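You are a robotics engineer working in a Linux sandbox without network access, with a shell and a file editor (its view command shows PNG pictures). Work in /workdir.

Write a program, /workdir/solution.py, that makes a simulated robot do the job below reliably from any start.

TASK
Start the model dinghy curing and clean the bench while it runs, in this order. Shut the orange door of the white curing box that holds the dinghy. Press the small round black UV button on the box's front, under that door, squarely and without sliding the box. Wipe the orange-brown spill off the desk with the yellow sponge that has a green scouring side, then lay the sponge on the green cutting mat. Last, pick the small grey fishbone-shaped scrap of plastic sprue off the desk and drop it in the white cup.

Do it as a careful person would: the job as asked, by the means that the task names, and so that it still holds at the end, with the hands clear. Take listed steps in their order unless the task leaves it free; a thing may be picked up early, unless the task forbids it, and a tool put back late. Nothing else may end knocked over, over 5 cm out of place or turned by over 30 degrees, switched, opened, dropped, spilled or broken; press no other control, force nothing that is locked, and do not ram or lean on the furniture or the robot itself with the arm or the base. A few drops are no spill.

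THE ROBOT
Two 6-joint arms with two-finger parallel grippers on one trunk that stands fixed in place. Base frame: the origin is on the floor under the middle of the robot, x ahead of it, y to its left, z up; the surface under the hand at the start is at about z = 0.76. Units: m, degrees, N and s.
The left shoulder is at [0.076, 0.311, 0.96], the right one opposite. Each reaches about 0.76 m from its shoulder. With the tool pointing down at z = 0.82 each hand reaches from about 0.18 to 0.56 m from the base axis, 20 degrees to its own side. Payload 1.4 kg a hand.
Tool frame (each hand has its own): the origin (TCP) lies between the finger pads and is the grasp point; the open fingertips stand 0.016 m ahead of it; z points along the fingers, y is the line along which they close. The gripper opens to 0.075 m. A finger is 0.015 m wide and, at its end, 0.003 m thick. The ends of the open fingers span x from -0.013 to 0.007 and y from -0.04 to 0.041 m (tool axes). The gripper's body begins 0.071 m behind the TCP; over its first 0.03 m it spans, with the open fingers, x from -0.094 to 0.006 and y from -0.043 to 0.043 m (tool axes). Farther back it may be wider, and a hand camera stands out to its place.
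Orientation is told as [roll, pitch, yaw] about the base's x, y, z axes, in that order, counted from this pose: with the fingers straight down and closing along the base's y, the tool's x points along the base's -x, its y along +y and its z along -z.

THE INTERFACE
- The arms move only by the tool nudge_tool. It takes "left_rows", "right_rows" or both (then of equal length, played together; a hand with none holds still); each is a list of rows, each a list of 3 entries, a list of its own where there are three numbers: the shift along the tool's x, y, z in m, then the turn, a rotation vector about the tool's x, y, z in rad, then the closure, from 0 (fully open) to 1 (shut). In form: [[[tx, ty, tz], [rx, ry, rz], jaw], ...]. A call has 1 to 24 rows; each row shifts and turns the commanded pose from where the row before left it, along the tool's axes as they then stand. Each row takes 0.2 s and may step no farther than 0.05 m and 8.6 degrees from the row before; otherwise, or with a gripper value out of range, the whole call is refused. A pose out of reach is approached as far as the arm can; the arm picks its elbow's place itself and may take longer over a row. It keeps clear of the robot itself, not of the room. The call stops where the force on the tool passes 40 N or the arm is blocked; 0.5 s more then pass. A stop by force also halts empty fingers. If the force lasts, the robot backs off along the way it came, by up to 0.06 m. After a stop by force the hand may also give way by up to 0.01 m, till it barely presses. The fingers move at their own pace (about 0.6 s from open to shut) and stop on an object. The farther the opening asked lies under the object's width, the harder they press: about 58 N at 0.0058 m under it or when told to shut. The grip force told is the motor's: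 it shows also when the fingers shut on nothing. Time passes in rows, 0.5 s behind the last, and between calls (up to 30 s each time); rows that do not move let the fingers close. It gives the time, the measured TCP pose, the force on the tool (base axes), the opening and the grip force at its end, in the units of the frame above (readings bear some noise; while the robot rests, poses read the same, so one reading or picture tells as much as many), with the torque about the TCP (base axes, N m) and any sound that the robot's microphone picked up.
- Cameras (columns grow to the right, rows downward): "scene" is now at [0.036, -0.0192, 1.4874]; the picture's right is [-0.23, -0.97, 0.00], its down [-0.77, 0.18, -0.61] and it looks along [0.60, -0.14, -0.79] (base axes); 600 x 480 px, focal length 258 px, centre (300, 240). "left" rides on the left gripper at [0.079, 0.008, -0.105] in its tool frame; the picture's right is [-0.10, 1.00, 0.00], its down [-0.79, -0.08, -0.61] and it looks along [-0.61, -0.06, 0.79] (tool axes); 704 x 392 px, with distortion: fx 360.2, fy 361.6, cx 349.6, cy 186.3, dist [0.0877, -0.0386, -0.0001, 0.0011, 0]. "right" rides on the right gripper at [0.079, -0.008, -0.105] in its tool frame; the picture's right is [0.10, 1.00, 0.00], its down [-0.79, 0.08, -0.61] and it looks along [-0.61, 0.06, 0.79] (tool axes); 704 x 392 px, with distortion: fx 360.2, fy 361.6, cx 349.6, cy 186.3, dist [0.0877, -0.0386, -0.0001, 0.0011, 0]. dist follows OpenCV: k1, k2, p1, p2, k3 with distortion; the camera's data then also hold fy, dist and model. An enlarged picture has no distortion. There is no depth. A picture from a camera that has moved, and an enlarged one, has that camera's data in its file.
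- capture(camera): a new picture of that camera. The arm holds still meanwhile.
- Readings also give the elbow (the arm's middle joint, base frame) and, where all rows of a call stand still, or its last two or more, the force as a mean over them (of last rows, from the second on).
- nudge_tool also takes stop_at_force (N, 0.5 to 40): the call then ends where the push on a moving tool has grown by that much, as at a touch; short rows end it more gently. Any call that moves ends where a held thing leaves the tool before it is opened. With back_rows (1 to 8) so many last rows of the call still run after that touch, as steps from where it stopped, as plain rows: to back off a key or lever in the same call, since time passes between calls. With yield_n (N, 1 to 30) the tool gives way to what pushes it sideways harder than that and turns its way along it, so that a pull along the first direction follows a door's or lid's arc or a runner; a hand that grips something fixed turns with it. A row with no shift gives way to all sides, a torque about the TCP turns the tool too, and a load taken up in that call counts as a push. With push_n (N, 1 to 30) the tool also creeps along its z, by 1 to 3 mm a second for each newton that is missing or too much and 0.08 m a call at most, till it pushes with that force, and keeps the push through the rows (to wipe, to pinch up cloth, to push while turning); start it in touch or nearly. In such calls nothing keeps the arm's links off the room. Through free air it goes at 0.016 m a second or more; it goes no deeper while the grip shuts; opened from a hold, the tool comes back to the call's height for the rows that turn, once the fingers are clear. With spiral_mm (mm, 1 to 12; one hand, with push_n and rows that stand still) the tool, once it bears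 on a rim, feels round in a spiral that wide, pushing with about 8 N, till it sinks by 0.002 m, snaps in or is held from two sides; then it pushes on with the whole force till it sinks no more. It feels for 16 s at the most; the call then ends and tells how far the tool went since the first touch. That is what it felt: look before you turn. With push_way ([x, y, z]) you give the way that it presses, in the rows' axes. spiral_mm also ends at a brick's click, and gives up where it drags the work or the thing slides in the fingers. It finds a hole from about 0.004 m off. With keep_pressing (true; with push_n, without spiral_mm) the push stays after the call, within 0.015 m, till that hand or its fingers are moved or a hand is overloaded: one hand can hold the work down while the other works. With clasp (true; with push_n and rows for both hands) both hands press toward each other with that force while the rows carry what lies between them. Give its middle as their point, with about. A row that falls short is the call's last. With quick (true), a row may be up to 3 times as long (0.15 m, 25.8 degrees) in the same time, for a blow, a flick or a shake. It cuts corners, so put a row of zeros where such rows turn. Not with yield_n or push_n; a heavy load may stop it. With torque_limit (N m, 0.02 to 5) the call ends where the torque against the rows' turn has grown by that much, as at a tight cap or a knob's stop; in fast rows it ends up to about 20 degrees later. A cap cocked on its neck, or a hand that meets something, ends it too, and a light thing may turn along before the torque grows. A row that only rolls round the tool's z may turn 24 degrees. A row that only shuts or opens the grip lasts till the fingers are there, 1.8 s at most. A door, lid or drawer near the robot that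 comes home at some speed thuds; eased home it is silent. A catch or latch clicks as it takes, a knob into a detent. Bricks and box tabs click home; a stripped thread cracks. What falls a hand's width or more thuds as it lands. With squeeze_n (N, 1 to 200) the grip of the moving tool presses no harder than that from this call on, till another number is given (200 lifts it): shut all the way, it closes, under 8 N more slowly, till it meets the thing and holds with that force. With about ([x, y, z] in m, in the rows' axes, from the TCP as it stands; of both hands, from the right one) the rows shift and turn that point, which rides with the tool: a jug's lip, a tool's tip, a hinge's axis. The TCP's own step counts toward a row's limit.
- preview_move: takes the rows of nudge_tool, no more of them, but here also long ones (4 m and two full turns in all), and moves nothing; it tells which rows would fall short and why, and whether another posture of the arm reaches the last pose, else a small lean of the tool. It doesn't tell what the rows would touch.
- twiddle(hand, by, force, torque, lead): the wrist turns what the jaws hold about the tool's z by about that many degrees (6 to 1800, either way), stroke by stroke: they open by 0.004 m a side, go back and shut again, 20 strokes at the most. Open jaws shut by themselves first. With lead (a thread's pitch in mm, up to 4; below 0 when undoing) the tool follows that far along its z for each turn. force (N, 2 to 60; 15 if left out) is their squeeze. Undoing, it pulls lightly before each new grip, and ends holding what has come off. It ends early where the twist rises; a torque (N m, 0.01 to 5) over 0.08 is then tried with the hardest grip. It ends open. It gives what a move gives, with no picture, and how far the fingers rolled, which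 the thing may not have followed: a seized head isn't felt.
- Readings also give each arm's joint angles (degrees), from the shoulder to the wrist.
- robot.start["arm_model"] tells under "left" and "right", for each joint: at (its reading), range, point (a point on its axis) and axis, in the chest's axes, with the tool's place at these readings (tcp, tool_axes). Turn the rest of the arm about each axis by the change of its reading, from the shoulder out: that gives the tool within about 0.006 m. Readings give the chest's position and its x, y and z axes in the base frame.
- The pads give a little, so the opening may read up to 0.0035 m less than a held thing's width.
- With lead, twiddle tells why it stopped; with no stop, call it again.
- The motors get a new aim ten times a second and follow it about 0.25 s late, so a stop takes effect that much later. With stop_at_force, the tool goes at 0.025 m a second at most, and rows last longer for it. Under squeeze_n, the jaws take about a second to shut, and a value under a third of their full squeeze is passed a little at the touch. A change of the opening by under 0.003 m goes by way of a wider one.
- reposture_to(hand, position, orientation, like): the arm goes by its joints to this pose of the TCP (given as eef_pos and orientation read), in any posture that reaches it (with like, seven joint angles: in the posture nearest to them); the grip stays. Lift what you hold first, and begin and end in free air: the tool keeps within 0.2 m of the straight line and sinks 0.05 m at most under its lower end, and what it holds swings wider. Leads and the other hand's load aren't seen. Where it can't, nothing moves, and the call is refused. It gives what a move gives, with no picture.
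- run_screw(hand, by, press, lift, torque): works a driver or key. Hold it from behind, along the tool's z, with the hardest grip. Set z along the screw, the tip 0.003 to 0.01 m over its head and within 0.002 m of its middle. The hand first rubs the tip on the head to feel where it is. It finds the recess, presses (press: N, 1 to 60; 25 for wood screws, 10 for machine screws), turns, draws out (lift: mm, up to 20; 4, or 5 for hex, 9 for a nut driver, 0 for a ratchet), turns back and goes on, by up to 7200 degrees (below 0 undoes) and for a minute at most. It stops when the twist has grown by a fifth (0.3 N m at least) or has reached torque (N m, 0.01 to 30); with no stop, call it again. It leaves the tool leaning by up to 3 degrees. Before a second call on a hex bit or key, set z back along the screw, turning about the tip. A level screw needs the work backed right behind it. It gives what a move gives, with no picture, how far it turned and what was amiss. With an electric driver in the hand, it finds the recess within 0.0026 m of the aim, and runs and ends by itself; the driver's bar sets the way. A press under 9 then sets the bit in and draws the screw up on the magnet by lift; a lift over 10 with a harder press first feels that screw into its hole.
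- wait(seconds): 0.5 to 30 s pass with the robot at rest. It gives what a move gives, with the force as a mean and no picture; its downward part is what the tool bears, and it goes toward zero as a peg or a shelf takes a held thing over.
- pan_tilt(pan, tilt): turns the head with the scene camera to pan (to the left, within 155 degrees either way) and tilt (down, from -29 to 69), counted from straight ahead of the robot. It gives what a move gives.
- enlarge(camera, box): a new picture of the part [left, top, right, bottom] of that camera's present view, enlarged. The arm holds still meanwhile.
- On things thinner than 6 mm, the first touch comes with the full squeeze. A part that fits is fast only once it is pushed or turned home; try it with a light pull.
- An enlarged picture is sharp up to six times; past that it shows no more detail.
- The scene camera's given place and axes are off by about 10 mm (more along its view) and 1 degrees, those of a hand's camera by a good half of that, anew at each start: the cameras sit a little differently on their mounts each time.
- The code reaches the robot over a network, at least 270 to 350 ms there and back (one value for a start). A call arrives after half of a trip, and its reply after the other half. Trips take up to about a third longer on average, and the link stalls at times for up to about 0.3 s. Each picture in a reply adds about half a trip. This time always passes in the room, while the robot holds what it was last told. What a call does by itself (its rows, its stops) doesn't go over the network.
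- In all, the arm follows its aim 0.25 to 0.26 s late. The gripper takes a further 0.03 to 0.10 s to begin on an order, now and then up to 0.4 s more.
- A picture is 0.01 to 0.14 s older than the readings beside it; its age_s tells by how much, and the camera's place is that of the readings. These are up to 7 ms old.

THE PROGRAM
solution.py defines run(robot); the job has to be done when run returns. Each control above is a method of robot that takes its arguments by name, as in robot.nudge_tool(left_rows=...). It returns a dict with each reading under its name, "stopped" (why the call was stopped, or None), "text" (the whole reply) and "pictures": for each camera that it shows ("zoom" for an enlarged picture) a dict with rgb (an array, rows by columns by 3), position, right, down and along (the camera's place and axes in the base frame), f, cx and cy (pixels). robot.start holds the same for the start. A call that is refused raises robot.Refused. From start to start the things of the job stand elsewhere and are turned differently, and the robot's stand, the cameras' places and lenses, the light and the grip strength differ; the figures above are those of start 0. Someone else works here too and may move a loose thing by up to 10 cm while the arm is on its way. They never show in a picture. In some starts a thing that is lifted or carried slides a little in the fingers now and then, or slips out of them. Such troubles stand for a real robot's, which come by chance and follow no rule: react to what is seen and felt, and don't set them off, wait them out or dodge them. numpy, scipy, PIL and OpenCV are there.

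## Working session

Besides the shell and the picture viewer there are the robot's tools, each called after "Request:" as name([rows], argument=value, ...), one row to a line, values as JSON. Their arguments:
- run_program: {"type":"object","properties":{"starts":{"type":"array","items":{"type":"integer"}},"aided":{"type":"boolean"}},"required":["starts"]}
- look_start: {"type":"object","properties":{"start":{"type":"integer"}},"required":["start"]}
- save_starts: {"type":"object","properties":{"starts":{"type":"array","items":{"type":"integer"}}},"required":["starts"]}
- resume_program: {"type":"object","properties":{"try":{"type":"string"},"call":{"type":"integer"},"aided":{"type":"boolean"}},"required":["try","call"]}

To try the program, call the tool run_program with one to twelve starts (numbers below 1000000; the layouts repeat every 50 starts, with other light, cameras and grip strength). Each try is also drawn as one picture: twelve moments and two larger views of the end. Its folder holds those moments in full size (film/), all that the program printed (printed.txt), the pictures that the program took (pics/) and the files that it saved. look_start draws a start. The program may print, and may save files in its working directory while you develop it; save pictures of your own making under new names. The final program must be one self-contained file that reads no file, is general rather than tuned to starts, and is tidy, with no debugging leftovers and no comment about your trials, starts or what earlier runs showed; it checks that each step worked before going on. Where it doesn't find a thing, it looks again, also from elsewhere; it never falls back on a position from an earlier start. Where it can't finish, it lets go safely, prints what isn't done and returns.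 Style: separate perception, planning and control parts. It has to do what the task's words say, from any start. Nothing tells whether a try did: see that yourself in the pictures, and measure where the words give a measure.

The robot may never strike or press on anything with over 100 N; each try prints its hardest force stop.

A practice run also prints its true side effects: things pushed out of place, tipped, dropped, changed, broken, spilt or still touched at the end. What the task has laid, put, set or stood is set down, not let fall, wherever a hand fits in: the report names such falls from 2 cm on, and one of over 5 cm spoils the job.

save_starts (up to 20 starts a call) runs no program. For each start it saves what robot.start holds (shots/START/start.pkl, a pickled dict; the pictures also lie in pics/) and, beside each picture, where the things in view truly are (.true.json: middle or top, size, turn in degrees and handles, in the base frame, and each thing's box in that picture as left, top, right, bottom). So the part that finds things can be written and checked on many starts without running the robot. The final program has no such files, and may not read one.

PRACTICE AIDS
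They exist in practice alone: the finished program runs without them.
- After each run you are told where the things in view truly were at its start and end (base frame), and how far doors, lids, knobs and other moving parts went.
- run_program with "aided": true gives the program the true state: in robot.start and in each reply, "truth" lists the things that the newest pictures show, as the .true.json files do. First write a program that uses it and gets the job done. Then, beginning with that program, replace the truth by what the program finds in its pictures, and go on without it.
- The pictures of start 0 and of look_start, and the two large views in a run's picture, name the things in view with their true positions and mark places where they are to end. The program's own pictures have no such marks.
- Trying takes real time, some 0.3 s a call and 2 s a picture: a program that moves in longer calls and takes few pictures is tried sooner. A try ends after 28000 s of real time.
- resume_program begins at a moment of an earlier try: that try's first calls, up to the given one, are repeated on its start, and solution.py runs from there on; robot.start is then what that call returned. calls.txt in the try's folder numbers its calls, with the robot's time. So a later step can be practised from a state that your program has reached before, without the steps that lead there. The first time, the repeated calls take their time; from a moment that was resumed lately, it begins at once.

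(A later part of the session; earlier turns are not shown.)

```bash
cd /workdir; cat src/d_ctrl.py
```

```text
# =============================================================================
# Control
# =============================================================================

class Head:
    """Aims the head camera and takes its pictures."""

    def __init__(self, robot):
        self.robot, self.correction, self.frame, self.direction = robot, np.eye(4), None, None

    @property
    def eye(self):
        return self.frame.pose[:3, 3]

    def _view(self, reply, key):
        picture = reply["pictures"][key]
        return View(picture, camera_pose(picture) @ self.correction)

    def turn(self, pan, tilt):
        if self.direction != (pan, tilt):
            self.robot.pan_tilt(pan=pan, tilt=tilt)
            self.frame, self.direction = self._view(self.robot.capture(camera="scene"), "scene"), (pan, tilt)

    def correct(self, correction):
        self.correction = self.correction @ correction
        self.frame = self.frame.seen_from(self.frame.pose @ correction)

    def close_up(self, point, radius):
        """An enlarged picture that shows about that far to both sides of the point."""
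        size = np.array(self.frame.rgb.shape[1::-1])
        depth = (point - self.eye) @ self.frame.pose[:3, 2]
        half = np.array([5, 4]) * np.clip(round(self.frame.focal[0] * radius / depth / 5), 10, 40)
        middle = np.clip(self.frame.project(point), half, size - half).astype(int)
        box = np.r_[middle - half, middle + half].tolist()
        return self._view(self.robot.enlarge(camera="scene", box=box), "zoom")


class Hand:
    """Moves one arm. Poses given to it and told by it are true ones, as far as it is calibrated.

    It keeps two postures: the aim, where the arm is meant to be, and the command, which the robot was
    given. They differ by a trim that makes up for the soft joints.
    """

    MAX_ROWS = 24

    def __init__(self, robot, name):
        self.robot, self.name = robot, name
        self.nominal = self.arm = Arm(1 if name == "left" else -1)
        self.reply, self.jaw, self.sounds = robot.start, 0.0, ""
        self.mount = self.told_mount = None
        self.aim = self.command = self.joints
        self.command_is_known = True
        self.taken_at, self.load = None, ()

    @property
    def read_pose(self):
        return rigid(rotation("xyz", self.reply[self.name + "_orientation"]) @ TOOL_DOWN,
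                     self.reply[self.name + "_eef_pos"])

    @property
    def joints(self):
        return self.nominal.joints(self.read_pose)

    @property
    def pose(self):
        return self.arm.pose(self.joints)

    @property
    def goal(self):
        return self.arm.pose(self.aim)

    @property
    def opening(self):
        return self.reply[self.name + "_finger_gap"]

    @property
    def force(self):
        return np.array(self.reply[self.name + "_force"])

    @property
    def is_holding(self):
        return self.taken_at is not None and self.opening > 0.012

    def look(self):
        picture = self.robot.capture(camera=self.name)["pictures"][self.name]
        if self.mount is None:
            self.mount = self.told_mount = np.linalg.inv(self.read_pose) @ camera_pose(picture)
        return View(picture, self.pose @ self.mount)

    def _send(self, rows, **options):
        self.reply = self.robot.nudge_tool(**{self.name + "_rows": rows}, **options)
        self.sounds = " ".join(line for line in self.reply["text"].splitlines() if line.startswith("heard"))
        if self.reply["stopped"] or "out of reach" in self.reply["text"]:
            self.aim = self.command = self.joints
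            self.command_is_known = False
            raise Trouble("the %s arm was stopped: %s" % (self.name, self.reply["stopped"] or "out of reach"))

    def _command(self, path):
        """Command joint postures, one row each."""
        path = np.clip(path, Arm.LOW + 0.5, Arm.HIGH - 0.5)
        poses = self.nominal.pose(np.vstack([self.command, path]))
        poses = np.concatenate([poses[:1]] + [between(a, b, 0.048, 8.4) for a, b in zip(poses, poses[1:])])
        steps = np.linalg.inv(poses[:-1]) @ poses[1:]
        turns = Rotation.from_matrix(steps[:, :3, :3]).as_rotvec()
        rows = [[shift.tolist(), turn.tolist(), self.jaw] for shift, turn in zip(steps[:, :3, 3], turns)]
        for first in range(0, len(rows), self.MAX_ROWS):
            self._send(rows[first:first + self.MAX_ROWS])
        self.command = path[-1]

    def follow(self, path, keep_trim=False):
        """Run along joint postures. The trim is kept or faded out."""
        if self.arm.slack(path).min() < 0.0:
            raise Trouble("a pose is out of reach")
        fade = np.ones(len(path)) if keep_trim else np.linspace(1, 0, len(path) + 1)[1:]
        self._command(path + fade[:, None] * (self.command - self.aim))
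        self.aim = path[-1]
        if self.taken_at is not None and not self.is_holding:
            raise Trouble("the %s hand has lost what it held" % self.name)

    def line(self, *poses, step=0.02, keep_trim=False):
        """Go straight from pose to pose, by step a row."""
        corners = [self.goal, *poses]
        way = np.concatenate([between(a, b, step, 6.0) for a, b in zip(corners, corners[1:])])
        self.follow(self.arm.joints(way), keep_trim)

    def travel(self, pose, solids):
        """Go to a pose through free air."""
        opening = max(self.opening, FULL_OPENING * (1 - self.jaw))
        path = plan_transit(self.arm, self.aim, pose, solids, opening, self.load)
        self.follow(np.vstack([path[1:-1:2], path[-1]]))

    def settle(self, tolerance=0.003, tries=2):
        """Trim the command until the soft joints have brought the tool to its goal."""
        for _ in range(tries):
            if np.linalg.norm(self.pose[:3, 3] - self.goal[:3, 3]) > tolerance:
                trim = self.command - self.aim + 0.75 * (self.aim - self.joints)
                self._command(self.aim + np.clip(trim, -4.0, 4.0)[None])

    def press_till_click(self, start, way, reach):
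        """Creep from start along a direction until a key clicks, or something resists that is no key."""
        pushes = []
        for depth in np.arange(0.0, reach, 0.0012):
            self.line(shifted(start, depth * way), keep_trim=True)
            pushes.append(-self.force @ way)
            if "click" in self.sounds:
                self.line(shifted(self.goal, 0.0005 * way), keep_trim=True)
                return
            if len(pushes) > 3 and pushes[-1] > np.median(pushes) + 5.0:
                return

    def renew_command(self):
        """After a stop the robot's command is only roughly known: give the aim as an absolute pose."""
        pose = self.nominal.pose(self.aim)
        angles = Rotation.from_matrix(pose[:3, :3] @ TOOL_DOWN).as_euler("xyz", degrees=True)
        self.reply = self.robot.reposture_to(hand=self.name, position=pose[:3, 3].tolist(),
                                             orientation=angles.tolist(), like=self.reply[self.name + "_joint angles"])
        self.command, self.command_is_known = self.aim, True

    def open_to(self, opening):
        self.jaw, self.taken_at, self.load = float(np.clip(1 - opening / FULL_OPENING, 0, 1)), None, ()
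        self._send([[[0, 0, 0], [0, 0, 0], self.jaw]] * 2)

    def grip(self, name, force, narrowest, widest):
        """Shut the fingers with that force on a thing whose width lies between the two."""
        self.jaw = 1.0
        self._send([[[0, 0, 0], [0, 0, 0], self.jaw]] * 4, squeeze_n=force)
        self.taken_at = self.pose
        if not narrowest < self.opening < widest:
            raise Trouble("the %s was missed" % name)
```

```bash
cd /workdir; cat src/e_job.py
```

```text
# =============================================================================
# The job
# =============================================================================

HEAD_DIRECTIONS = ((3.0, 55.0), (25.0, 50.0), (-20.0, 50.0), (3.0, 42.0))
FINDERS = {"cup": find_cup, "sponge": find_sponge, "sprue": find_sprue}
NEAR_FINDERS = {"cup": trace_cup, "sponge": partial(find_sponge, near=True), "sprue": partial(find_sprue, near=True)}
DOOR_SHUT = 2.0
ONE_DROP, FEW_DROPS = 2e-5, 8e-5
TRIES = 8


class Job:
    """Each step first looks whether it is done. If not, it acts; it is then called again."""

    def __init__(self, robot):
        self.head, self.bench = Head(robot), Bench()
        self.left, self.right = Hand(robot, "left"), Hand(robot, "right")
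        self.arms, self.home_direction = [], None
        self.idle_display = self.stained = None
        self.cup_home, self.cup_turn = None, 0.0
        self.sponge_taken = self.sprue_released = False

    def hand_of(self, arm):
        return self.left if arm.side > 0 else self.right

    # ---- Looking ----------------------------------------------------------------

    def park(self):
        for hand in (self.left, self.right):
            if apart(hand.goal, rest_pose(hand.arm)) > 0.05:
                hand.travel(rest_pose(hand.arm), self.bench.solids())
            if not hand.command_is_known:
                hand.renew_command()

    def box_view(self):
        return self.head.close_up(apply(self.bench.box, [-0.03, 0.0, 0.1]), 0.17)

    def map_fixtures(self):
        """Find the mat, calibrate the head camera on it, and find the box and its door."""
        bench, head = self.bench, self.head
        for direction in HEAD_DIRECTIONS:
            head.turn(*direction)
            try:
                mat = rough_mat(head.frame)
                correction, bench.mat = calibrate_head(head.close_up(mat[:3, 3], 0.21), mat)
            except Trouble:
                continue
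            head.correct(correction)
            bench.box = find_box(head.frame, [0.6, 0.0], 0.45)
            if bench.box is not None:
                bench.box = find_box(self.box_view(), bench.box[:3, 3], 0.03)
            if bench.box is not None:
                self.home_direction = direction
                return
        raise DeadEnd("not found: mat or box")

    def desk_views(self, from_elsewhere):
        """Views of the desk, each with the point that it is aimed at: by the head, and then from elsewhere."""
        mat, box = self.bench.mat[:3, 3], self.bench.box[:3, 3]
        middles = [0.5 * (mat + box) - [0.13, -0.08, 0.0], mat + [0.05, 0.05, 0.0], box - [0.25, -0.1, 0.0]]
        for middle in middles:
            yield self.head.close_up(middle, 0.3), middle
        if from_elsewhere:
            for direction in HEAD_DIRECTIONS[1:3]:
                self.head.turn(*direction)
                view = self.head.close_up(middles[0], 0.3)
                self.head.turn(*self.home_direction)
                yield view, middles[0]
            for arm, middle in itertools.product(self.arms, (box - [0.12, 0.0, 0.0], middles[0], middles[1])):
                pose = overview_pose(arm, middle, 0.0)
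                if arm.slack(arm.joints(pose))[0] > 2.0:
                    self.hand_of(arm).travel(pose, self.bench.solids())
                    view = self.hand_of(arm).look()
                    self.park()
                    yield view, middle

    def survey(self, *needed):
        """With the arms parked, bring the loose things' poses up to date. Tells which were seen."""
        self.park()
        missing = set(FINDERS)
        for count, (view, middle) in enumerate(self.desk_views(from_elsewhere=True), 1):
            for name in sorted(missing):
                pose = FINDERS[name](view, middle, 0.36)
                if pose is not None:
                    setattr(self.bench, name, pose)
                    missing.remove(name)
            if not missing or (count >= 3 and missing.isdisjoint(needed)):
                return set(FINDERS) - missing
        if not missing.isdisjoint(needed):
            raise DeadEnd("not found: " + ", ".join(sorted(missing.intersection(needed))))

    def map_spill(self):
        for view, middle in self.desk_views(from_elsewhere=True):
            self.stained = find_spill(view, middle, 0.25)
            if self.stained is not None:
                self.bench.spill = self.stained[is_wet(view, self.stained[None])[0]]
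                return
        raise DeadEnd("not found: spill")

    def look_at_spill(self, overlooked):
        """Bring up to date what is left of the spill. Drops of less than that area count as none."""
        wet = self.stained[is_wet(self.head.close_up(self.stained.mean(0), 0.15), self.stained[None])[0]]
        self.bench.spill = wet if len(wet) * SPILL_GRID ** 2 > overlooked else wet[:0]

    def check_cup(self, hand):
        """Before the hand goes low: is the cup, if the head can see its place, still there?"""
        if self.bench.cup is None:
            return
        place = self.bench.cup[:3, 3]
        seen = find_cup(self.head.close_up(place, 0.16), place, 0.12)
        outline = place + grid([-CUP_RADIUS, CUP_RADIUS], [-CUP_RADIUS, CUP_RADIUS], [0.0, CUP_HEIGHT]).reshape(-1, 3)
        in_sight = hidden_part(hand.arm, hand.joints, hand.load, self.head.eye, outline)[0] == 0.0
        if in_sight if seen is None else apart(seen, self.bench.cup) > 0.025:
            raise Trouble("the cup has been moved")

    def sprue_shows_in_cup(self):
        """Look into the cup with the head, and then from above with a hand."""
        self.survey("cup")
        place = self.bench.cup[:3, 3]
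        if sprue_is_in_cup(self.head.close_up(place, 0.06), self.bench.cup):
            return True
        for arm in self.arms:
            pose = plan_look_into_cup(arm, self.bench)
            if pose is not None:
                self.hand_of(arm).travel(pose, self.bench.solids())
                view = self.hand_of(arm).look()
                self.park()
                seen = trace_cup(view, place, 0.03)
                if seen is not None and sprue_is_in_cup(view, seen):
                    return True
        return False

    def calibrate(self, hand):
        """Find the hand camera's true place by the fingertips, then the arm's true shape by the mat."""
        views, joints = [], []
        hand.open_to(FULL_OPENING)
        for turn in (-20.0, 20.0, 0.0, -35.0, 35.0):
            hand.travel(overview_pose(hand.arm, self.bench.mat[:3, 3], turn), self.bench.solids())
            views.append(hand.look())
            joints.append(hand.joints)
            mount = calibrate_mount(views, hand.told_mount, hand.opening) if len(views) > 1 else None
            if mount is not None:
                arm = calibrate_arm(hand.arm.side, list(zip(joints, map(mat_outline, views))), mount, self.bench.mat)
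                if arm is not None:
                    hand.arm, hand.mount = arm, mount
                    self.arms.append(arm)
                    return
        raise Trouble("the %s arm could not be calibrated" % hand.name)

    # ---- Taking and leaving things ----------------------------------------------

    def home_in(self, hand, name, grasp, opening):
        """Bring the open hand close over a grasp, going by its own camera.

        Tells where the thing appears to the hand, and the grasp on it there.
        """
        seen = expected = getattr(self.bench, name)
        grip = np.linalg.inv(expected) @ grasp
        self.bench.tried_grasps.append(grasp)
        hand.open_to(opening)
        hand.travel(approach(grasp)[0], self.bench.solids())
        if name != "cup":
            self.check_cup(hand)
        for reach in (0.035, 0.015, 0.015):
            before, seen = seen, NEAR_FINDERS[name](hand.look(), seen[:3, 3], reach)
            if seen is None:
                raise Trouble("the %s is not where it was" % name)
            turn = (yaw_of(seen) - yaw_of(expected) + 90.0) % 180.0 - 90.0
            if abs(turn) > 20.0 or apart(seen, expected) > 0.035:
                raise Trouble("the %s has been moved" % name)
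            seen = on_desk(seen[0, 3], seen[1, 3], yaw_of(expected) + turn, seen[2, 3])
            if reach < 0.02 and apart(seen, before) < 0.004:
                break
            hand.line(approach(seen @ grip)[1], step=0.012)
        return seen, seen @ grip

    def withdraw(self, hand, opening):
        hand.open_to(opening)
        hand.line(plan_withdrawal(hand.arm, hand.goal, self.bench.solids(), opening), step=0.012)

    def let_go(self):
        """Lower what a hand still holds to the desk, draw the hands back and park them."""
        for hand in (self.left, self.right):
            if apart(hand.goal, rest_pose(hand.arm)) < 0.05:
                continue
            if hand.is_holding:
                if abs(hand.goal[2, 2] - hand.taken_at[2, 2]) > 0.1:
                    hand.travel(shifted(hand.taken_at, 0.05 * UP), self.bench.solids())
                hand.line(shifted(hand.goal, (hand.taken_at[2, 3] - hand.goal[2, 3] - 0.002) * UP), step=0.005)
            self.withdraw(hand, FULL_OPENING if hand.taken_at is not None else FULL_OPENING * (1 - hand.jaw))
        self.park()

    def move_cup(self, places, turns=(0.0, -30.0, 30.0, -60.0, 60.0)):
        """Carry the cup, just clear of the desk, to one of the places."""
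        bench = self.bench
        arm, grasp, place, turn = plan_cup_move(self.arms, bench, places, turns)
        hand, shift = self.hand_of(arm), place - bench.cup[:3, 3]
        seen, grasp = self.home_in(hand, "cup", grasp, FULL_OPENING)
        hand.line(grasp, step=0.008)
        hand.settle()
        hand.grip("cup", 8.0, 0.044, 0.062)
        if self.cup_home is None:
            self.cup_home = bench.cup
        way = [carried(hand.pose, seen[:3, 3], part * shift, part * turn) for part in np.linspace(0.0, 1.0, 5)]
        try:
            hand.line(*[shifted(pose, CUP_LIFT * UP) for pose in way], step=0.008)
            hand.line(shifted(way[-1], -0.004 * UP), step=0.003)
            hand.settle(tries=1)
        finally:
            moved = hand.pose @ np.linalg.inv(hand.taken_at)
            bench.cup = on_desk(*apply(moved, bench.cup[:3, 3])[:2])
            self.cup_turn += yaw_of(moved)
        bench.tried_grasps.clear()
        self.withdraw(hand, FULL_OPENING)

    def make_room_for(self, plan, name):
        places = cup_places_that_allow(plan, self.arms, self.bench)
        if not len(places):
            raise DeadEnd("the %s is out of reach" % name)
        self.move_cup(places)

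    def carry_sponge(self, hand, held, end):
        start = hand.goal @ held
        hand.line(*plan_low_carry(hand.arm, self.bench, held, shifted(start, (end[2, 3] - start[2, 3]) * UP), end))

    # ---- Steps ------------------------------------------------------------------

    def get_ready(self):
        self.park()
        if self.home_direction is None:
            self.map_fixtures()
        self.bench.door_angle = find_door_angle(self.box_view(), self.bench.box) or 0.0
        if not self.arms:
            self.calibrate(self.left)
            self.park()
        if self.stained is None:
            self.map_spill()
        if len(self.arms) < 2:
            self.calibrate(self.right)
        return True

    def cup_is_clear_of_box(self):
        """Stands the cup aside if the door would hit it or it bars the way to the button."""
        bench, arm = self.bench, self.left.arm
        self.survey("cup")
        if cup_gap_to_start(arm, bench, bench.cup[None, :3, 3])[0] > 0.012:
            return True
        places = free_cup_places(bench)
        self.move_cup(places[cup_gap_to_start(arm, bench, places) > 0.025])
        return False

    def shut_door(self):
        bench, hand = self.bench, self.left
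        self.park()
        angle = find_door_angle(self.box_view(), bench.box)
        if angle is None:
            raise Trouble("the door is not to be seen")
        bench.door_angle = angle
        if angle < DOOR_SHUT:
            return True
        if not self.cup_is_clear_of_box():
            return False
        aimed = 13.0
        way = door_way(bench.box, angle + 14.0, aimed, 4.0)
        hand.open_to(0.0)
        hand.travel(drawn_back(way[0], 0.02), bench.solids())
        self.check_cup(hand)
        hand.line(*way, step=0.01)
        before = np.inf
        for _ in range(8):
            angle = find_door_angle(self.box_view(), bench.box)
            if angle is None or angle < 0.4 or before - 0.3 < angle < DOOR_SHUT or aimed < -10.0:
                break
            before, aimed = angle, aimed - (angle - 3.0 if angle > 5.0 else angle)
            hand.line(door_push_pose(bench.box, aimed), step=0.003 if angle > 5.0 else 0.0005)
        bench.door_angle = angle or 0.0
        self.withdraw(hand, 0.0)
        return False

    def press_button(self):
        bench, hand = self.bench, self.left
        self.park()
        display = read_display(self.box_view(), bench.box)
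        if self.idle_display is None:
            self.idle_display = display
        if (display * self.idle_display).sum() < 0.8:
            return True
        if not self.cup_is_clear_of_box():
            return False
        roll = plan_press(hand.arm, bench)
        way = press_way(bench.box, roll)
        hand.open_to(0.0)
        hand.travel(way[0], bench.solids())
        self.check_cup(hand)
        hand.line(way[1], step=0.01)
        hand.settle()
        seen = bench.box
        for gap in (0.026, 0.009):
            seen = find_button(hand.look(), seen)
            if seen is None:
                raise Trouble("the button is not to be seen")
            hand.line(press_pose(seen, roll, gap), step=0.006, keep_trim=True)
            hand.settle(0.002)
        hand.press_till_click(press_pose(seen, roll, 0.005), seen[:3, 0], 0.014)
        hand.line(*[shifted(press_pose(seen, roll, gap), rise * UP) for gap, rise in ((0.015, 0.006), (0.06, 0.035))],
                  step=0.012)
        return False

    def put_cup_back(self):
        if self.cup_home is None:
            return True
        self.survey("cup")
        if apart(self.bench.cup, self.cup_home) < 0.02 and abs(self.cup_turn) < 15.0:
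            self.cup_home = None
            return True
        self.move_cup(self.cup_home[None, :3, 3], (-self.cup_turn,))
        return False

    def wipe_and_lay_sponge(self):
        bench = self.bench
        self.survey("sponge")
        if self.sponge_taken:
            self.look_at_spill(FEW_DROPS)
        corners = apply(np.linalg.inv(bench.mat) @ bench.sponge, grid([-0.5, 0.5], [-0.5, 0.5], [0.0]) * SPONGE_SIZE)
        if not len(bench.spill) and (np.abs(corners[..., :2]) < MAT_SIZE[:2] / 2).all():
            return True
        plan = plan_sponge_grasp(self.arms, bench)
        if plan is None:
            self.make_room_for(plan_sponge_grasp, "sponge")
            return False
        hand = self.hand_of(plan[0])
        seen, grasp = self.home_in(hand, "sponge", plan[1], FULL_OPENING)
        hand.line(grasp, step=0.008)
        hand.settle()
        hand.grip("sponge", 15.0, 0.025, 0.068)
        held, offset = np.linalg.inv(hand.pose) @ seen, seen[:3, 3] - bench.sponge[:3, 3]
        hand.load, bench.sponge, self.sponge_taken = sponge_load(held), None, True
        for depth in (0.008, 0.01, 0.012, 0.014):
            if not len(bench.spill):
                break
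            strokes = shifted(plan_wipe(hand.arm, bench, held)[0], offset)
            self.carry_sponge(hand, held, strokes[0])
            self.check_cup(hand)
            hand.line(*shifted(strokes @ np.linalg.inv(held), -depth * UP), step=0.01)
            aside = plan_step_aside(hand.arm, bench, shifted(hand.goal, (depth + SPONGE_LIFT) * UP), hand.load,
                                    self.head.eye, self.stained[::7])
            self.carry_sponge(hand, held, shifted(aside @ held, -SPONGE_LIFT * UP))
            self.look_at_spill(ONE_DROP)
        end = plan_laying(hand.arm, bench, held)[0]
        self.carry_sponge(hand, held, shifted(end, offset))
        hand.line(shifted(end @ np.linalg.inv(held), offset - 0.003 * UP), step=0.005)
        bench.sponge = end
        self.withdraw(hand, FULL_OPENING)
        return False

    def drop_sprue(self):
        bench = self.bench
        if self.sprue_released:
            if self.sprue_shows_in_cup():
                bench.sprue = None
                return True
        self.survey("sprue", "cup")
        plan = plan_sprue_grasp(self.arms, bench)
        if plan is None:
            self.make_room_for(plan_sprue_grasp, "sprue")
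            return False
        hand = self.hand_of(plan[0])
        seen, grasp = self.home_in(hand, "sprue", plan[1], SPRUE_OPENING)
        hand.line(shifted(grasp, 0.008 * UP), step=0.008)
        hand.settle()
        hand.line(shifted(grasp, -0.006 * UP), step=0.004, keep_trim=True)
        hand.grip("sprue", 20.0, 0.018, 0.032)
        held = np.linalg.inv(grasp) @ seen
        hand.load = sprue_load(held)
        hand.line(shifted(grasp, 0.05 * UP), step=0.008)
        way = self.aim_at_cup(hand, held)
        hand.line(shifted(hand.goal, max(way[0][2, 3] - hand.goal[2, 3], 0.0) * UP), way[0], step=0.012)
        hand.settle()
        hand.line(way[1], step=0.008)
        hand.settle()
        hand.line(way[2], step=0.005, keep_trim=True)
        hand.open_to(SPRUE_OPENING)
        self.sprue_released = True
        hand.line(shifted(hand.goal, 0.035 * UP), step=0.008)
        self.withdraw(hand, SPRUE_OPENING)
        return False

    def aim_at_cup(self, hand, held):
        """Carry the sprue near the cup. Tells the way into it, going by the hand's camera."""
        bench = self.bench
        for _ in range(3):
            way, spare = plan_drop(hand.arm, bench, held)
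            if spare < 0.002:
                raise Trouble("the cup is out of reach")
            hand.travel(plan_cup_view(hand.arm, bench, held, way[0]), bench.solids())
            seen = trace_cup(hand.look(), bench.cup[:3, 3], 0.035)
            if seen is not None and apart(seen, bench.cup) < 0.035:
                return shifted(way, seen[:3, 3] - bench.cup[:3, 3])
            nearby = spots(bench.cup[:3, 3], 0.12, 0.03).reshape(-1, 3)
            hand.travel(plan_step_aside(hand.arm, bench, shifted(hand.taken_at, 0.09 * UP), hand.load,
                                        self.head.eye, nearby), bench.solids())
            seen = find_cup(self.head.close_up(bench.cup[:3, 3], 0.2), bench.cup[:3, 3], 0.15)
            if seen is None:
                break
            bench.cup = seen
        raise Trouble("the cup is not where it was")

    def attempt(self, step):
        """Call a step until it finds itself done, letting go safely after each trouble."""
        for _ in range(TRIES):
            try:
                if step():
                    return True
            except Exception as trouble:
                print("Trouble:", trouble)
                self.recover()
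                if isinstance(trouble, DeadEnd):
                    break
        return False

    def recover(self):
        for _ in range(3):
            try:
                return self.let_go()
            except Exception as trouble:
                print("Trouble while letting go:", trouble)


def run(robot):
    job = Job(robot)
    steps = [("shut the door", job.shut_door),
             ("press the UV button", job.press_button),
             (None, job.put_cup_back),
             ("wipe the spill and lay the sponge on the mat", job.wipe_and_lay_sponge),
             ("drop the sprue in the cup", job.drop_sprue),
             ("put the cup back", job.put_cup_back)]
    ready = job.attempt(job.get_ready)
    not_done = [name for name, step in steps if not (ready and job.attempt(step)) and name]
    job.recover()
    print("Not done: " + "; ".join(not_done) if not_done else "All done.")
```

```bash
cd /workdir; cat src/b_percep.py
```

```text
# =============================================================================
# Perception
# =============================================================================

def camera_pose(picture):
    return rigid(np.column_stack([picture["right"], picture["down"], picture["along"]]), picture["position"])


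def ramp(values, zero, one):
    return np.clip((values - zero) / (one - zero), 0.0, 1.0)


def grid(*axes):
    return np.stack(np.meshgrid(*axes, indexing="ij"), -1)


def pick(image, pixels, outside=0.0):
    """Values of an image at an array of pixels (two axes, then column and row)."""
    return cv2.remap(np.asarray(image, np.float32), np.asarray(pixels, np.float32), None, cv2.INTER_LINEAR,
                     borderMode=cv2.BORDER_CONSTANT, borderValue=outside)


def meet_level(camera, rays, height):
    """Where rays of a camera meet the level plane at that height."""
    way = rays @ camera[:3, :3].T
    return camera[:3, 3] + way * ((height - camera[2, 3]) / np.minimum(way[..., 2:], -1e-3))


def largest_patch(mask):
    count, labels, stats, _ = cv2.connectedComponentsWithStats(mask.astype(np.uint8))
    return labels == 1 + np.argmax(stats[1:, cv2.CC_STAT_AREA]) if count > 1 else mask.astype(bool)


class View:
    """A picture and its camera's pose. Colours are logarithms, counted from the desk's wood."""

    def __init__(self, picture, pose):
        self.pose, self.rgb = pose, np.asarray(picture["rgb"])
        self.focal = np.array([picture["f"], picture.get("fy", picture["f"])])
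        self.centre = np.array([picture["cx"], picture["cy"]]) - 0.5
        self.lens = np.array(picture.get("dist", np.zeros(5)), float)
        red, green, blue = np.moveaxis(np.log(cv2.GaussianBlur(self.rgb.astype(np.float32), (0, 0), 0.6) + 8), -1, 0)
        colours = np.stack([(red + green + blue) / 3, green - red, blue - green])
        desk = grid(np.arange(0.22, 0.75, 0.005), np.arange(-0.5, 0.33, 0.005), [DESK_Z])[:, :, 0]
        seen = np.array([self.sample(channel, desk).ravel() for channel in colours]).T
        seen = seen[(seen[:, 1] < -0.02) & (seen[:, 2] > -0.3) & (seen[:, 0] > 4.3)]
        wood = np.median(seen, axis=0) if len(seen) > 30 else np.array([5.15, -0.13, -0.04])
        self.light, self.green, self.blue = colours - wood[:, None, None].astype(np.float32)

    def seen_from(self, pose):
        other = copy.copy(self)
        other.pose = pose
        return other

    def project(self, points):
        """Pixels (column, row) of points; far outside the picture for those behind the camera."""
        local = (np.asarray(points) - self.pose[:3, 3]) @ self.pose[:3, :3]
        flat = np.clip(local[..., :2] / np.maximum(local[..., 2:], 1e-6), -1.3, 1.3)
        square = (flat ** 2).sum(-1, keepdims=True)
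        return self.centre + self.focal * flat * (1 + square * (self.lens[0] + square * self.lens[1]))

    def rays(self, pixels):
        """Directions of pixels in the camera's own axes."""
        flat = bent = (np.asarray(pixels) - self.centre) / self.focal
        for _ in range(5):
            square = (flat ** 2).sum(-1, keepdims=True)
            flat = bent / (1 + square * (self.lens[0] + square * self.lens[1]))
        return np.concatenate([flat, np.ones_like(flat[..., :1])], -1)

    def sample(self, image, points, outside=0.0):
        return pick(image, self.project(points), outside)


# ---- The mat, and calibration on it -----------------------------------------

def mat_outline(view):
    """Rays to points on the mat's edge, where it borders on bare wood."""
    teal = (view.green > 0.3) & (view.green + 2.8 * view.blue > 0.0) & (view.blue < 0.08)
    teal = cv2.morphologyEx(teal.astype(np.uint8), cv2.MORPH_CLOSE, np.ones((3, 3), np.uint8))
    patch = largest_patch(cv2.morphologyEx(teal, cv2.MORPH_OPEN, np.ones((3, 3), np.uint8)))
    if patch.sum() < 1500:
        raise Trouble("the mat is not to be seen")
    contours, _ = cv2.findContours(patch.astype(np.uint8), cv2.RETR_EXTERNAL, cv2.CHAIN_APPROX_NONE)
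    edge = max(contours, key=len)[:, 0].astype(float)
    along = np.roll(edge, -5, 0) - np.roll(edge, 5, 0)
    outward = np.c_[-along[:, 1], along[:, 0]] / np.maximum(np.linalg.norm(along, axis=1, keepdims=True), 1)
    steps = np.arange(-3.5, 3.6, 0.5)
    across = edge[:, None] + steps[:, None] * outward[:, None]
    red = pick(view.rgb[..., 0], across)
    rise = np.clip(np.diff(red), 0, None) ** 2
    middle = rise @ (steps[1:] - 0.25) / (rise.sum(1) + 1e-6)
    green, blue, light = (pick(image, across, 9.0)[:, -1] for image in (view.green, view.blue, view.light))
    on_wood = (np.abs(green) < 0.15) & (np.abs(blue) < 0.15) & (np.abs(light) < 0.45)
    if on_wood.sum() < 100:
        raise Trouble("the mat's edge is not to be seen")
    return view.rays((edge + middle[:, None] * outward)[on_wood][::3])


def mat_misfit(rays, camera, mat):
    """How far outside the mat's outline each ray passes."""
    local = np.linalg.inv(mat) @ camera
    return np.minimum(*((np.abs(meet_level(local, rays, height)[:, :2]) - MAT_SIZE[:2] / 2).max(1)
                        for height in (0.0, MAT_SIZE[2])))


def fit(misfit, spread):
    """Unknowns, each expected within its spread of zero, that bring most of the misfits (m) to zero."""
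    unknowns = np.zeros(len(spread))
    for tolerance in (0.02, 0.004, 0.001):
        def residuals(change):
            scaled = misfit((unknowns + change) * spread) / tolerance
            return np.r_[np.sign(scaled) * np.sqrt(np.log1p(scaled ** 2)) * 12 / np.sqrt(len(scaled)),
                         unknowns + change]
        unknowns = unknowns + least_squares(residuals, np.zeros(len(spread)), max_nfev=30).x
    return unknowns * spread, np.median(np.abs(misfit(unknowns * spread)))


def rough_mat(view):
    points = meet_level(view.pose, mat_outline(view), DESK_Z)
    (x, y), sides, angle = cv2.minAreaRect(points[:, :2].astype(np.float32))
    return on_desk(x, y, (angle + 90.0 * (sides[0] > sides[1]) + 90.0) % 180.0 - 90.0)


def calibrate_head(view, mat):
    """The camera's true pose within its told one, and the mat's pose."""
    def poses(unknowns):
        return (rigid(rotation("xyz", unknowns[:3]), unknowns[3:6]), mat @ on_desk(*unknowns[6:], z=0.0))

    def misfit(unknowns):
        correction, moved_mat = poses(unknowns)
        return mat_misfit(rays, view.pose @ correction, moved_mat)

    rays = mat_outline(view)
    unknowns, error = fit(misfit, np.array([1.0, 1.0, 1.0, 0.01, 0.01, 0.02, 0.2, 0.2, 20.0]))
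    if error > 0.0015:
        raise Trouble("the green patch is not shaped like the mat")
    return poses(unknowns)


# ---- Things, found by laying probe points of their shape over the picture -----

def placed(points, places):
    """Points of a thing's frame, for each of the places (x, y, z, yaw)."""
    cos, sin = np.cos(np.radians(places[:, 3:])), np.sin(np.radians(places[:, 3:]))
    x, y, z = np.asarray(points).T
    return np.stack([cos * x - sin * y, sin * x + cos * y, z + 0 * cos], -1) + places[:, None, :3]


def spots(around, reach, step):
    """A square grid of points on the desk."""
    offsets = np.arange(-reach, reach + step / 2, step)
    return grid(around[0] + offsets, around[1] + offsets, [DESK_Z])[:, :, 0]


def turned_places(points, yaws):
    return np.c_[np.repeat(points, len(yaws), 0), np.tile(yaws, len(points))]


def facing_away(places, eye):
    """The places, each turned so that its x points away from the eye."""
    return np.c_[places[:, :3], np.degrees(np.arctan2(places[:, 1] - eye[1], places[:, 0] - eye[0]))]


def best_place(view, score, places, step, turn_step, near=False):
    """The pose that scores best, and its score: first among the places, then on ever finer grids.

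    From near by a thing's size tells its distance, so its height is left free.
    """
    if not len(places):
        return None, -np.inf
    scores = np.concatenate([score(places[first:first + 2000]) for first in range(0, len(places), 2000)])
    place = places[np.argmax(scores)]
    sight = (place[:3] - view.pose[:3, 3]) / np.linalg.norm(place[:3] - view.pose[:3, 3])
    axes = [view.pose[:3, 0], np.cross(sight, view.pose[:3, 0]), 3 * sight] if near else np.eye(3)[:2]
    axes = [[*(step * axis), 0.0] for axis in axes] + [[0.0, 0.0, 0.0, turn_step]] * (turn_step > 0)
    counts = grid(*[np.arange(-2, 3)] * len(axes)).reshape(-1, len(axes))
    moves = counts[np.argsort(np.abs(counts).sum(1))] @ axes
    for scale in (1.0, 1.0, 0.5, 0.5, 0.25, 0.12):
        scores = score(place + scale * moves)
        place = place + scale * moves[np.argmax(scores)]
    return on_desk(place[0], place[1], place[3], place[2]), scores.max()


def contrast(view, image, inside, outside, places):
    """By how much the image is brighter at each inside probe than at its outside partner."""
    return np.nan_to_num(view.sample(image, placed(inside, places), np.nan)
                         - view.sample(image, placed(outside, places), np.nan))


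def rectangle_probes(half, margin):
    """Points along the sides of a rectangle that is grown by margin; the corners are left out."""
    along = np.linspace(-0.75, 0.75, 7)
    return np.array([point for sign in (-1, 1) for part in along
                     for point in ([sign * (half[0] + margin), part * half[1], 0.0],
                                   [part * half[0], sign * (half[1] + margin), 0.0])])


def find_sponge(view, around, reach, near=False):
    """The sponge, by the outline of its green side."""
    green = ramp(view.green, 0.15, 0.4) * ramp(view.green + 2.8 * view.blue, 0.05, -0.1)
    margins, top = (0.0008, 0.002, 0.005), SPONGE_SIZE[2] * UP
    inside, outside = (np.vstack([rectangle_probes(SPONGE_SIZE / 2, sign * margin) + top for margin in margins])
                       for sign in (-1, 1))

    def greenness(points, places):
        return np.minimum(*(view.sample(green, placed(points - drop * UP, places), np.nan)
                            for drop in (0.0, SCOURER_THICKNESS)))

    def score(places):
        return np.nan_to_num(greenness(inside, places) - greenness(outside, places)).mean(1)

    points = spots(around, reach, 0.005)
    points = points[view.sample(green, points + top) > 0.5]
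    pose, value = best_place(view, score, turned_places(points, np.arange(-90, 90, 10)), 0.002, 4.0, near)
    return pose if value > 0.45 else None


def find_sprue(view, around, reach, near=False):
    """The sprue: a spine and three ribs that are bluer than the wood on both their sides."""
    cool = np.clip(view.green + view.blue, -0.1, 0.3)
    spine = [(x, 0.0, 0.002) for x in (-0.027, -0.016, -0.011, -0.006, 0.006, 0.01, 0.014, 0.027)]
    ribs = [(x, y, 0.002) for x in (-0.021, 0.0, 0.021) for y in (-0.011, -0.006, 0.006, 0.011)]
    bones = np.array(spine + ribs)
    aside = np.array([(0.0, 0.004, 0.0)] * len(spine) + [(0.004, 0.0, 0.0)] * len(ribs))

    def score(places):
        on, left, right = (view.sample(cool, placed(bones + side * aside, places)) for side in (0, -1, 1))
        ridge = on - np.maximum(left, right)
        return (np.minimum(ridge, 0.06) + 0.3 * ridge).mean(1)

    points = spots(around, reach, 0.0015)
    level = view.sample(cool, points + 0.002 * UP)
    wood = (np.abs(view.green) < 0.2) & (view.light > (-1.5 if near else -0.6))
    bare = cv2.blur(view.sample(wood, points), (21, 21)) > 0.7
    stands_out = np.where(bare, cv2.blur(level, (3, 3)) - cv2.blur(level, (13, 13)), -1.0)
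    points = points.reshape(-1, 3)[np.argsort(-stands_out.ravel())[:1200]]
    pose, value = best_place(view, score, turned_places(points, np.arange(-90, 90, 5)), 0.001, 2.0, near)
    return pose if value > 0.05 else None


def cup_probes(elevation):
    """The cup as seen along +x from above: its outline and its rim, each as points with outward normals."""
    sight = np.array([np.cos(elevation), 0.0, -np.sin(elevation)])

    def arc(radius, height, first, last, count):
        out = np.array([direction(angle) for angle in np.linspace(first, last, count)])
        normals = np.cross(sight, np.cross(UP, out))
        return np.stack([radius * out + height * UP, normals / np.linalg.norm(normals, axis=1, keepdims=True)])

    walls = [arc(CUP_FOOT_RADIUS + part * (CUP_RADIUS - CUP_FOOT_RADIUS), part * CUP_HEIGHT, -90, 90, 2)
             for part in np.linspace(0.05, 0.85, 7)]
    outline = [arc(CUP_RADIUS, CUP_HEIGHT, -75, 75, 9), arc(CUP_FOOT_RADIUS, 0.0, 120, 240, 5), *walls]
    return np.concatenate(outline, 1), arc(CUP_RADIUS - 0.0007, CUP_HEIGHT, 0, 345, 24)


def find_cup(view, around, reach):
    """The cup from well above: an even grey shape whose rim is a bright ring."""
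    eye = view.pose[:3, 3]
    grey = ramp(view.green, -0.06, 0.03) * ramp(view.green + view.blue, 0.34, 0.24) * ramp(view.light, -1.4, -1.0)
    tone = np.where(view.green + view.blue < 0.3, view.green, -0.1)
    points = spots(around, reach, 0.002)
    points = points[cv2.blur(view.sample(grey, points + 0.045 * UP), (11, 11)) > 0.6]
    if not len(points):
        return None
    sight = np.median(points, axis=0) + 0.04 * UP - eye
    (edge, outward), (rim, rim_outward) = cup_probes(np.arctan2(-sight[2], np.hypot(*sight[:2])))
    body = np.array([(0.0, y, z) for y in (-0.018, 0.0, 0.018) for z in (0.012, 0.03, 0.048)])

    def score(places):
        places = facing_away(places, eye)
        shade = np.abs(contrast(view, view.light, edge - 0.001 * outward, edge + 0.001 * outward, places))
        tint = contrast(view, tone, edge - 0.002 * outward, edge + 0.002 * outward, places)
        shine = contrast(view, view.light, rim, rim - 0.002 * rim_outward, places)
        parts = [np.clip(part, -1, 1).mean(1) for part in (shade / 0.15, tint / 0.07, shine / 0.12)]
        return np.mean(parts, axis=0) * view.sample(grey, placed(body, places)).mean(1)

    pose, value = best_place(view, score, turned_places(points, [0.0]), 0.0015, 0.0)
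    return pose if value > 0.5 else None


def edge_field(view):
    """For each pixel: cosine and sine of twice the direction of its edge's slope, and how distinct that edge is."""
    slopes = np.array([cv2.Sobel(image, -1, 1, 0) + 1j * cv2.Sobel(image, -1, 0, 1)
                       for image in (view.light, 1.5 * view.green)]) / 8
    squares, energy = (slopes ** 2).sum(0), (np.abs(slopes) ** 2).sum(0)
    edges = cv2.GaussianBlur(np.dstack([squares.real, squares.imag, energy]), (0, 0), 0.8)
    return cv2.GaussianBlur(edges / (edges[..., 2:] + 0.02 ** 2), (0, 0), 0.7)


def trace_cup(view, around, reach):
    """The cup from near by, before any background: edges must run along both sides, the rim and the foot."""
    def on_wall(angles, heights):
        return np.array([(CUP_FOOT_RADIUS + height * (CUP_RADIUS - CUP_FOOT_RADIUS)) * direction(angle)
                         + height * CUP_HEIGHT * UP for height in heights for angle in angles])

    sides = [on_wall([angle], np.linspace(0.05, 0.95, 9)) for angle in (90, -90)]
    arcs = [on_wall(middle + np.linspace(-half, half, 9), [height])
            for middle, half, height in ((0, 80, 1.0), (180, 80, 1.0), (180, 70, 0.0))]
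    lines, front = np.vstack(sides + arcs), on_wall((155, 180, 205), (0.2, 0.4, 0.6))
    edges = edge_field(view)

    def score(places):
        places = facing_away(places, view.pose[:3, 3])
        pixels = view.project(placed(lines, places)).reshape(len(places), 5, 9, 2)
        across = np.exp(2j * np.angle(np.diff(pixels, axis=2) @ [1j, -1]))
        seen = pick(edges, ((pixels[:, :, 1:] + pixels[:, :, :-1]) / 2).reshape(len(places), -1, 2))
        seen = seen.reshape(len(places), 5, 8, 3)
        support = (seen[..., 0] * across.real + seen[..., 1] * across.imag).mean(2)
        roughness = view.sample(edges[..., 2], placed(front, places)).mean(1)
        return support @ [0.13, 0.13, 0.12, 0.13, 0.09] + 0.4 * support[:, :4].min(1) - 0.2 * roughness

    points = spots(around, reach, 0.002).reshape(-1, 1, 3) + np.arange(-0.012, 0.019, 0.002)[:, None] * UP
    pose, value = best_place(view, score, turned_places(points.reshape(-1, 3), [0.0]), 0.001, 0.0, near=True)
    return pose if value > 0.38 else None


def sprue_is_in_cup(view, cup):
    """Whether a thin shape that is bluer than the cup shows in its mouth."""
    mouth = cup[:3, 3] + CUP_HEIGHT * UP
    toward_eye = (view.pose[:3, 3] - mouth) * [1, 1, 0]
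    points = spots(mouth, CUP_RADIUS + 0.005, 0.0005) + (mouth[2] - DESK_Z) * UP
    inside = np.linalg.norm(points - mouth - 0.002 * toward_eye / np.linalg.norm(toward_eye), axis=-1) < 0.0245
    cool = cv2.GaussianBlur(view.sample(view.green + view.blue, points), (0, 0), 1.0)
    cool = np.where(inside, cool, np.maximum(cool, np.median(cool[inside])))
    thin = cv2.morphologyEx(cool, cv2.MORPH_TOPHAT, cv2.getStructuringElement(cv2.MORPH_ELLIPSE, (15, 15)))
    return np.percentile(thin[inside], 99.0) > 0.052


def button_probes(radius):
    return np.array([BUTTON + [0.0, radius * x, radius * y] for x, y, _ in map(direction, np.arange(0, 360, 15))])


def darkness(view, inside, outside, places):
    return np.clip(contrast(view, -view.light, inside, outside, places) / 0.6, -1.0, 1.0).mean(1)


def find_box(view, around, reach):
    """The curing box, by its white roof with the dark gap under it, its display and its button."""
    white = ramp(view.green, 0.0, 0.04) * ramp(view.green, 0.26, 0.2) * ramp(view.light, -0.3, -0.1)
    roof = grid([0.01, 0.04], np.linspace(-0.085, 0.085, 5), [BOX_SIZE[2]]).reshape(-1, 3)
    eaves = grid([0.0], np.linspace(-0.085, 0.085, 12), [BOX_SIZE[2] - 0.005]).reshape(-1, 3)

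    def button(margin):
        return button_probes(BUTTON_RADIUS + margin)[::2] + [0.002, 0.0, 0.0]

    def display(margin):
        return DISPLAY + rectangle_probes(DISPLAY_HALF, margin)[:, [2, 0, 1]]

    def score(places):
        total = 0.0
        for margin in (0.001, 0.003):
            total += (darkness(view, button(-margin), button(margin), places)
                      + darkness(view, display(-margin), display(margin), places)
                      + darkness(view, eaves - margin * UP, eaves + margin * UP, places)) / 6
        return total * view.sample(white, placed(roof, places)).mean(1)

    points = spots(around, reach, 0.003)
    points = points[cv2.blur(view.sample(white, points + [0.025, 0.0, BOX_SIZE[2]]), (41, 9)) > 0.7]
    pose, value = best_place(view, score, turned_places(points, np.arange(-12, 13, 4)), 0.002, 2.0)
    return pose if value > 0.25 else None


def find_door_angle(view, box):
    """How far the orange door stands open, by its free edge and its upper and lower edges."""
    orange = ramp(view.green, -0.2, -0.45)
    half = np.array([DOOR_WIDTH, BOX_SIZE[2] - DOOR_BOTTOM]) / 2
    angles = np.arange(-3.0, 112.0, 0.25)
    hinge = apply(box, HINGE)
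    places = np.c_[np.tile(hinge, (len(angles), 1)), yaw_of(box) - angles]
    scores = 0.0
    for margin in (0.002, 0.005, 0.012):
        inside, outside = (rectangle_probes(half, sign * margin)[:, [2, 0, 1]] + [0, -half[0], DOOR_BOTTOM + half[1]]
                           for sign in (-1, 1))
        scores += contrast(view, orange, inside, outside, places).mean(1) / 3
    return angles[np.argmax(scores)] if scores.max() > 0.25 else None


def find_fingertips(views):
    """Pixels of the two open fingertips: the tops of the shapes that stay dark in all the views."""
    brightest = np.max([view.light + 0.8 * np.clip(np.abs(view.green - 0.1) - 0.1, 0.0, 1.0) for view in views], 0)
    tips, first_row = [], 90
    for left, right in ((190, 340), (370, 520)):
        window = np.exp(brightest[first_row:230, left:right])
        level = (np.percentile(window[70:], 10) + np.percentile(window[:40], 30)) / 2
        finger = largest_patch(cv2.morphologyEx((window < level).astype(np.uint8), cv2.MORPH_OPEN, np.ones((3, 3))))
        end = np.argmax(finger.any(1)) + 6
        columns = np.nonzero(finger[:end])[1]
        tips.append((left + columns.mean(), first_row + end - 0.5 - len(columns) / 8.0))
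    return np.array(tips)


def calibrate_mount(views, mount, opening):
    """The hand camera's true pose on the tool, from where it sees the fingertips; None if they don't fit."""
    tips = np.array([[0.0055, side * (opening / 2 + 0.002), 0.0148] for side in (-1, 1)])
    rays = views[0].rays(find_fingertips(views)) @ mount[:3, :3].T
    rays /= np.linalg.norm(rays, axis=1, keepdims=True)
    across = np.eye(3) - rays[:, :, None] * rays[:, None]
    place = np.linalg.lstsq(across.reshape(-1, 3), (across @ tips[..., None]).ravel(), rcond=None)[0]
    error = np.linalg.norm(across @ (tips - place)[..., None])
    if error > 0.002 or np.linalg.norm(place - mount[:3, 3]) > 0.03:
        return None
    return rigid(mount[:3, :3], place)


def calibrate_arm(side, sights, mount, mat):
    """The arm's true kinematics, from sights of the mat: pairs of joint angles and outline rays."""
    def misfit(unknowns):
        arm = Arm(side, unknowns[:6], unknowns[6:])
        return np.concatenate([mat_misfit(rays, arm.pose(joints) @ mount, mat) for joints, rays in sights])

    unknowns, error = fit(misfit, np.array([1.0, 0.7, 0.7, 3.0, 3.0, 3.0, 0.012, 0.012, 0.012]))
    return Arm(side, unknowns[:6], unknowns[6:]) if error < 0.002 else None


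def find_button(view, box):
    """The box's pose as it appears from near by: by the dark button, and then by the white ring on it."""
    def dark(places):
        return darkness(view, button_probes(0.005), button_probes(0.012), places)

    def ring(places):
        on, inside, outside = (view.sample(view.light, placed(button_probes(RING_RADIUS + grown), places))
                               for grown in (0.0, -0.001, 0.001))
        return np.clip((on - (inside + outside) / 2) / 0.6, -0.5, 1.0).mean(1)

    def across(pose, reach, step):
        offsets = np.arange(-reach, reach + step / 2, step)
        return apply(pose, grid([0.0], offsets, offsets).reshape(-1, 3))

    places = turned_places(across(box, 0.026, 0.001), [yaw_of(box)])
    scores = dark(places)
    rough = on_desk(*places[np.argmax(scores)][[0, 1, 3, 2]])
    sight = apply(rough, BUTTON) - view.pose[:3, 3]
    points = across(rough, 0.005, 0.0005) + np.linspace(-0.16, 0.16, 9)[:, None, None] * sight
    pose, value = best_place(view, ring, turned_places(points.reshape(-1, 3), [yaw_of(box)]), 0.0006, 0.0, near=True)
    return pose if scores.max() > 0.5 and value > 0.25 else None


def read_display(view, box):
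    """The pattern on the box's display, scaled so that the product of two like ones sums to 1."""
    steps = np.linspace(-0.85, 0.85, 40)
    pattern = view.sample(view.light, apply(box, DISPLAY + grid([0.0], *np.outer(DISPLAY_HALF, steps))[0]))
    pattern = cv2.GaussianBlur(pattern, (0, 0), 1.0) - pattern.mean()
    return pattern / np.linalg.norm(pattern)


def is_wet(view, points):
    """Where on a grid of points the desk is brown with spill."""
    brown = (view.green > -0.45) & (view.green < 0.3 * view.blue + 0.12) & (view.light > -0.8)
    return view.sample(-view.blue * brown, points) > 0.2


def find_spill(view, around, reach):
    """Points on and closely round the largest brown patch of the desk."""
    points = spots(around, reach, SPILL_GRID)
    patch = largest_patch(cv2.morphologyEx(is_wet(view, points).astype(np.uint8), cv2.MORPH_OPEN, np.ones((5, 5))))
    if patch.sum() * SPILL_GRID ** 2 < 0.001:
        return None
    return points[cv2.dilate(patch.astype(np.uint8), np.ones((7, 7))) > 0]
```

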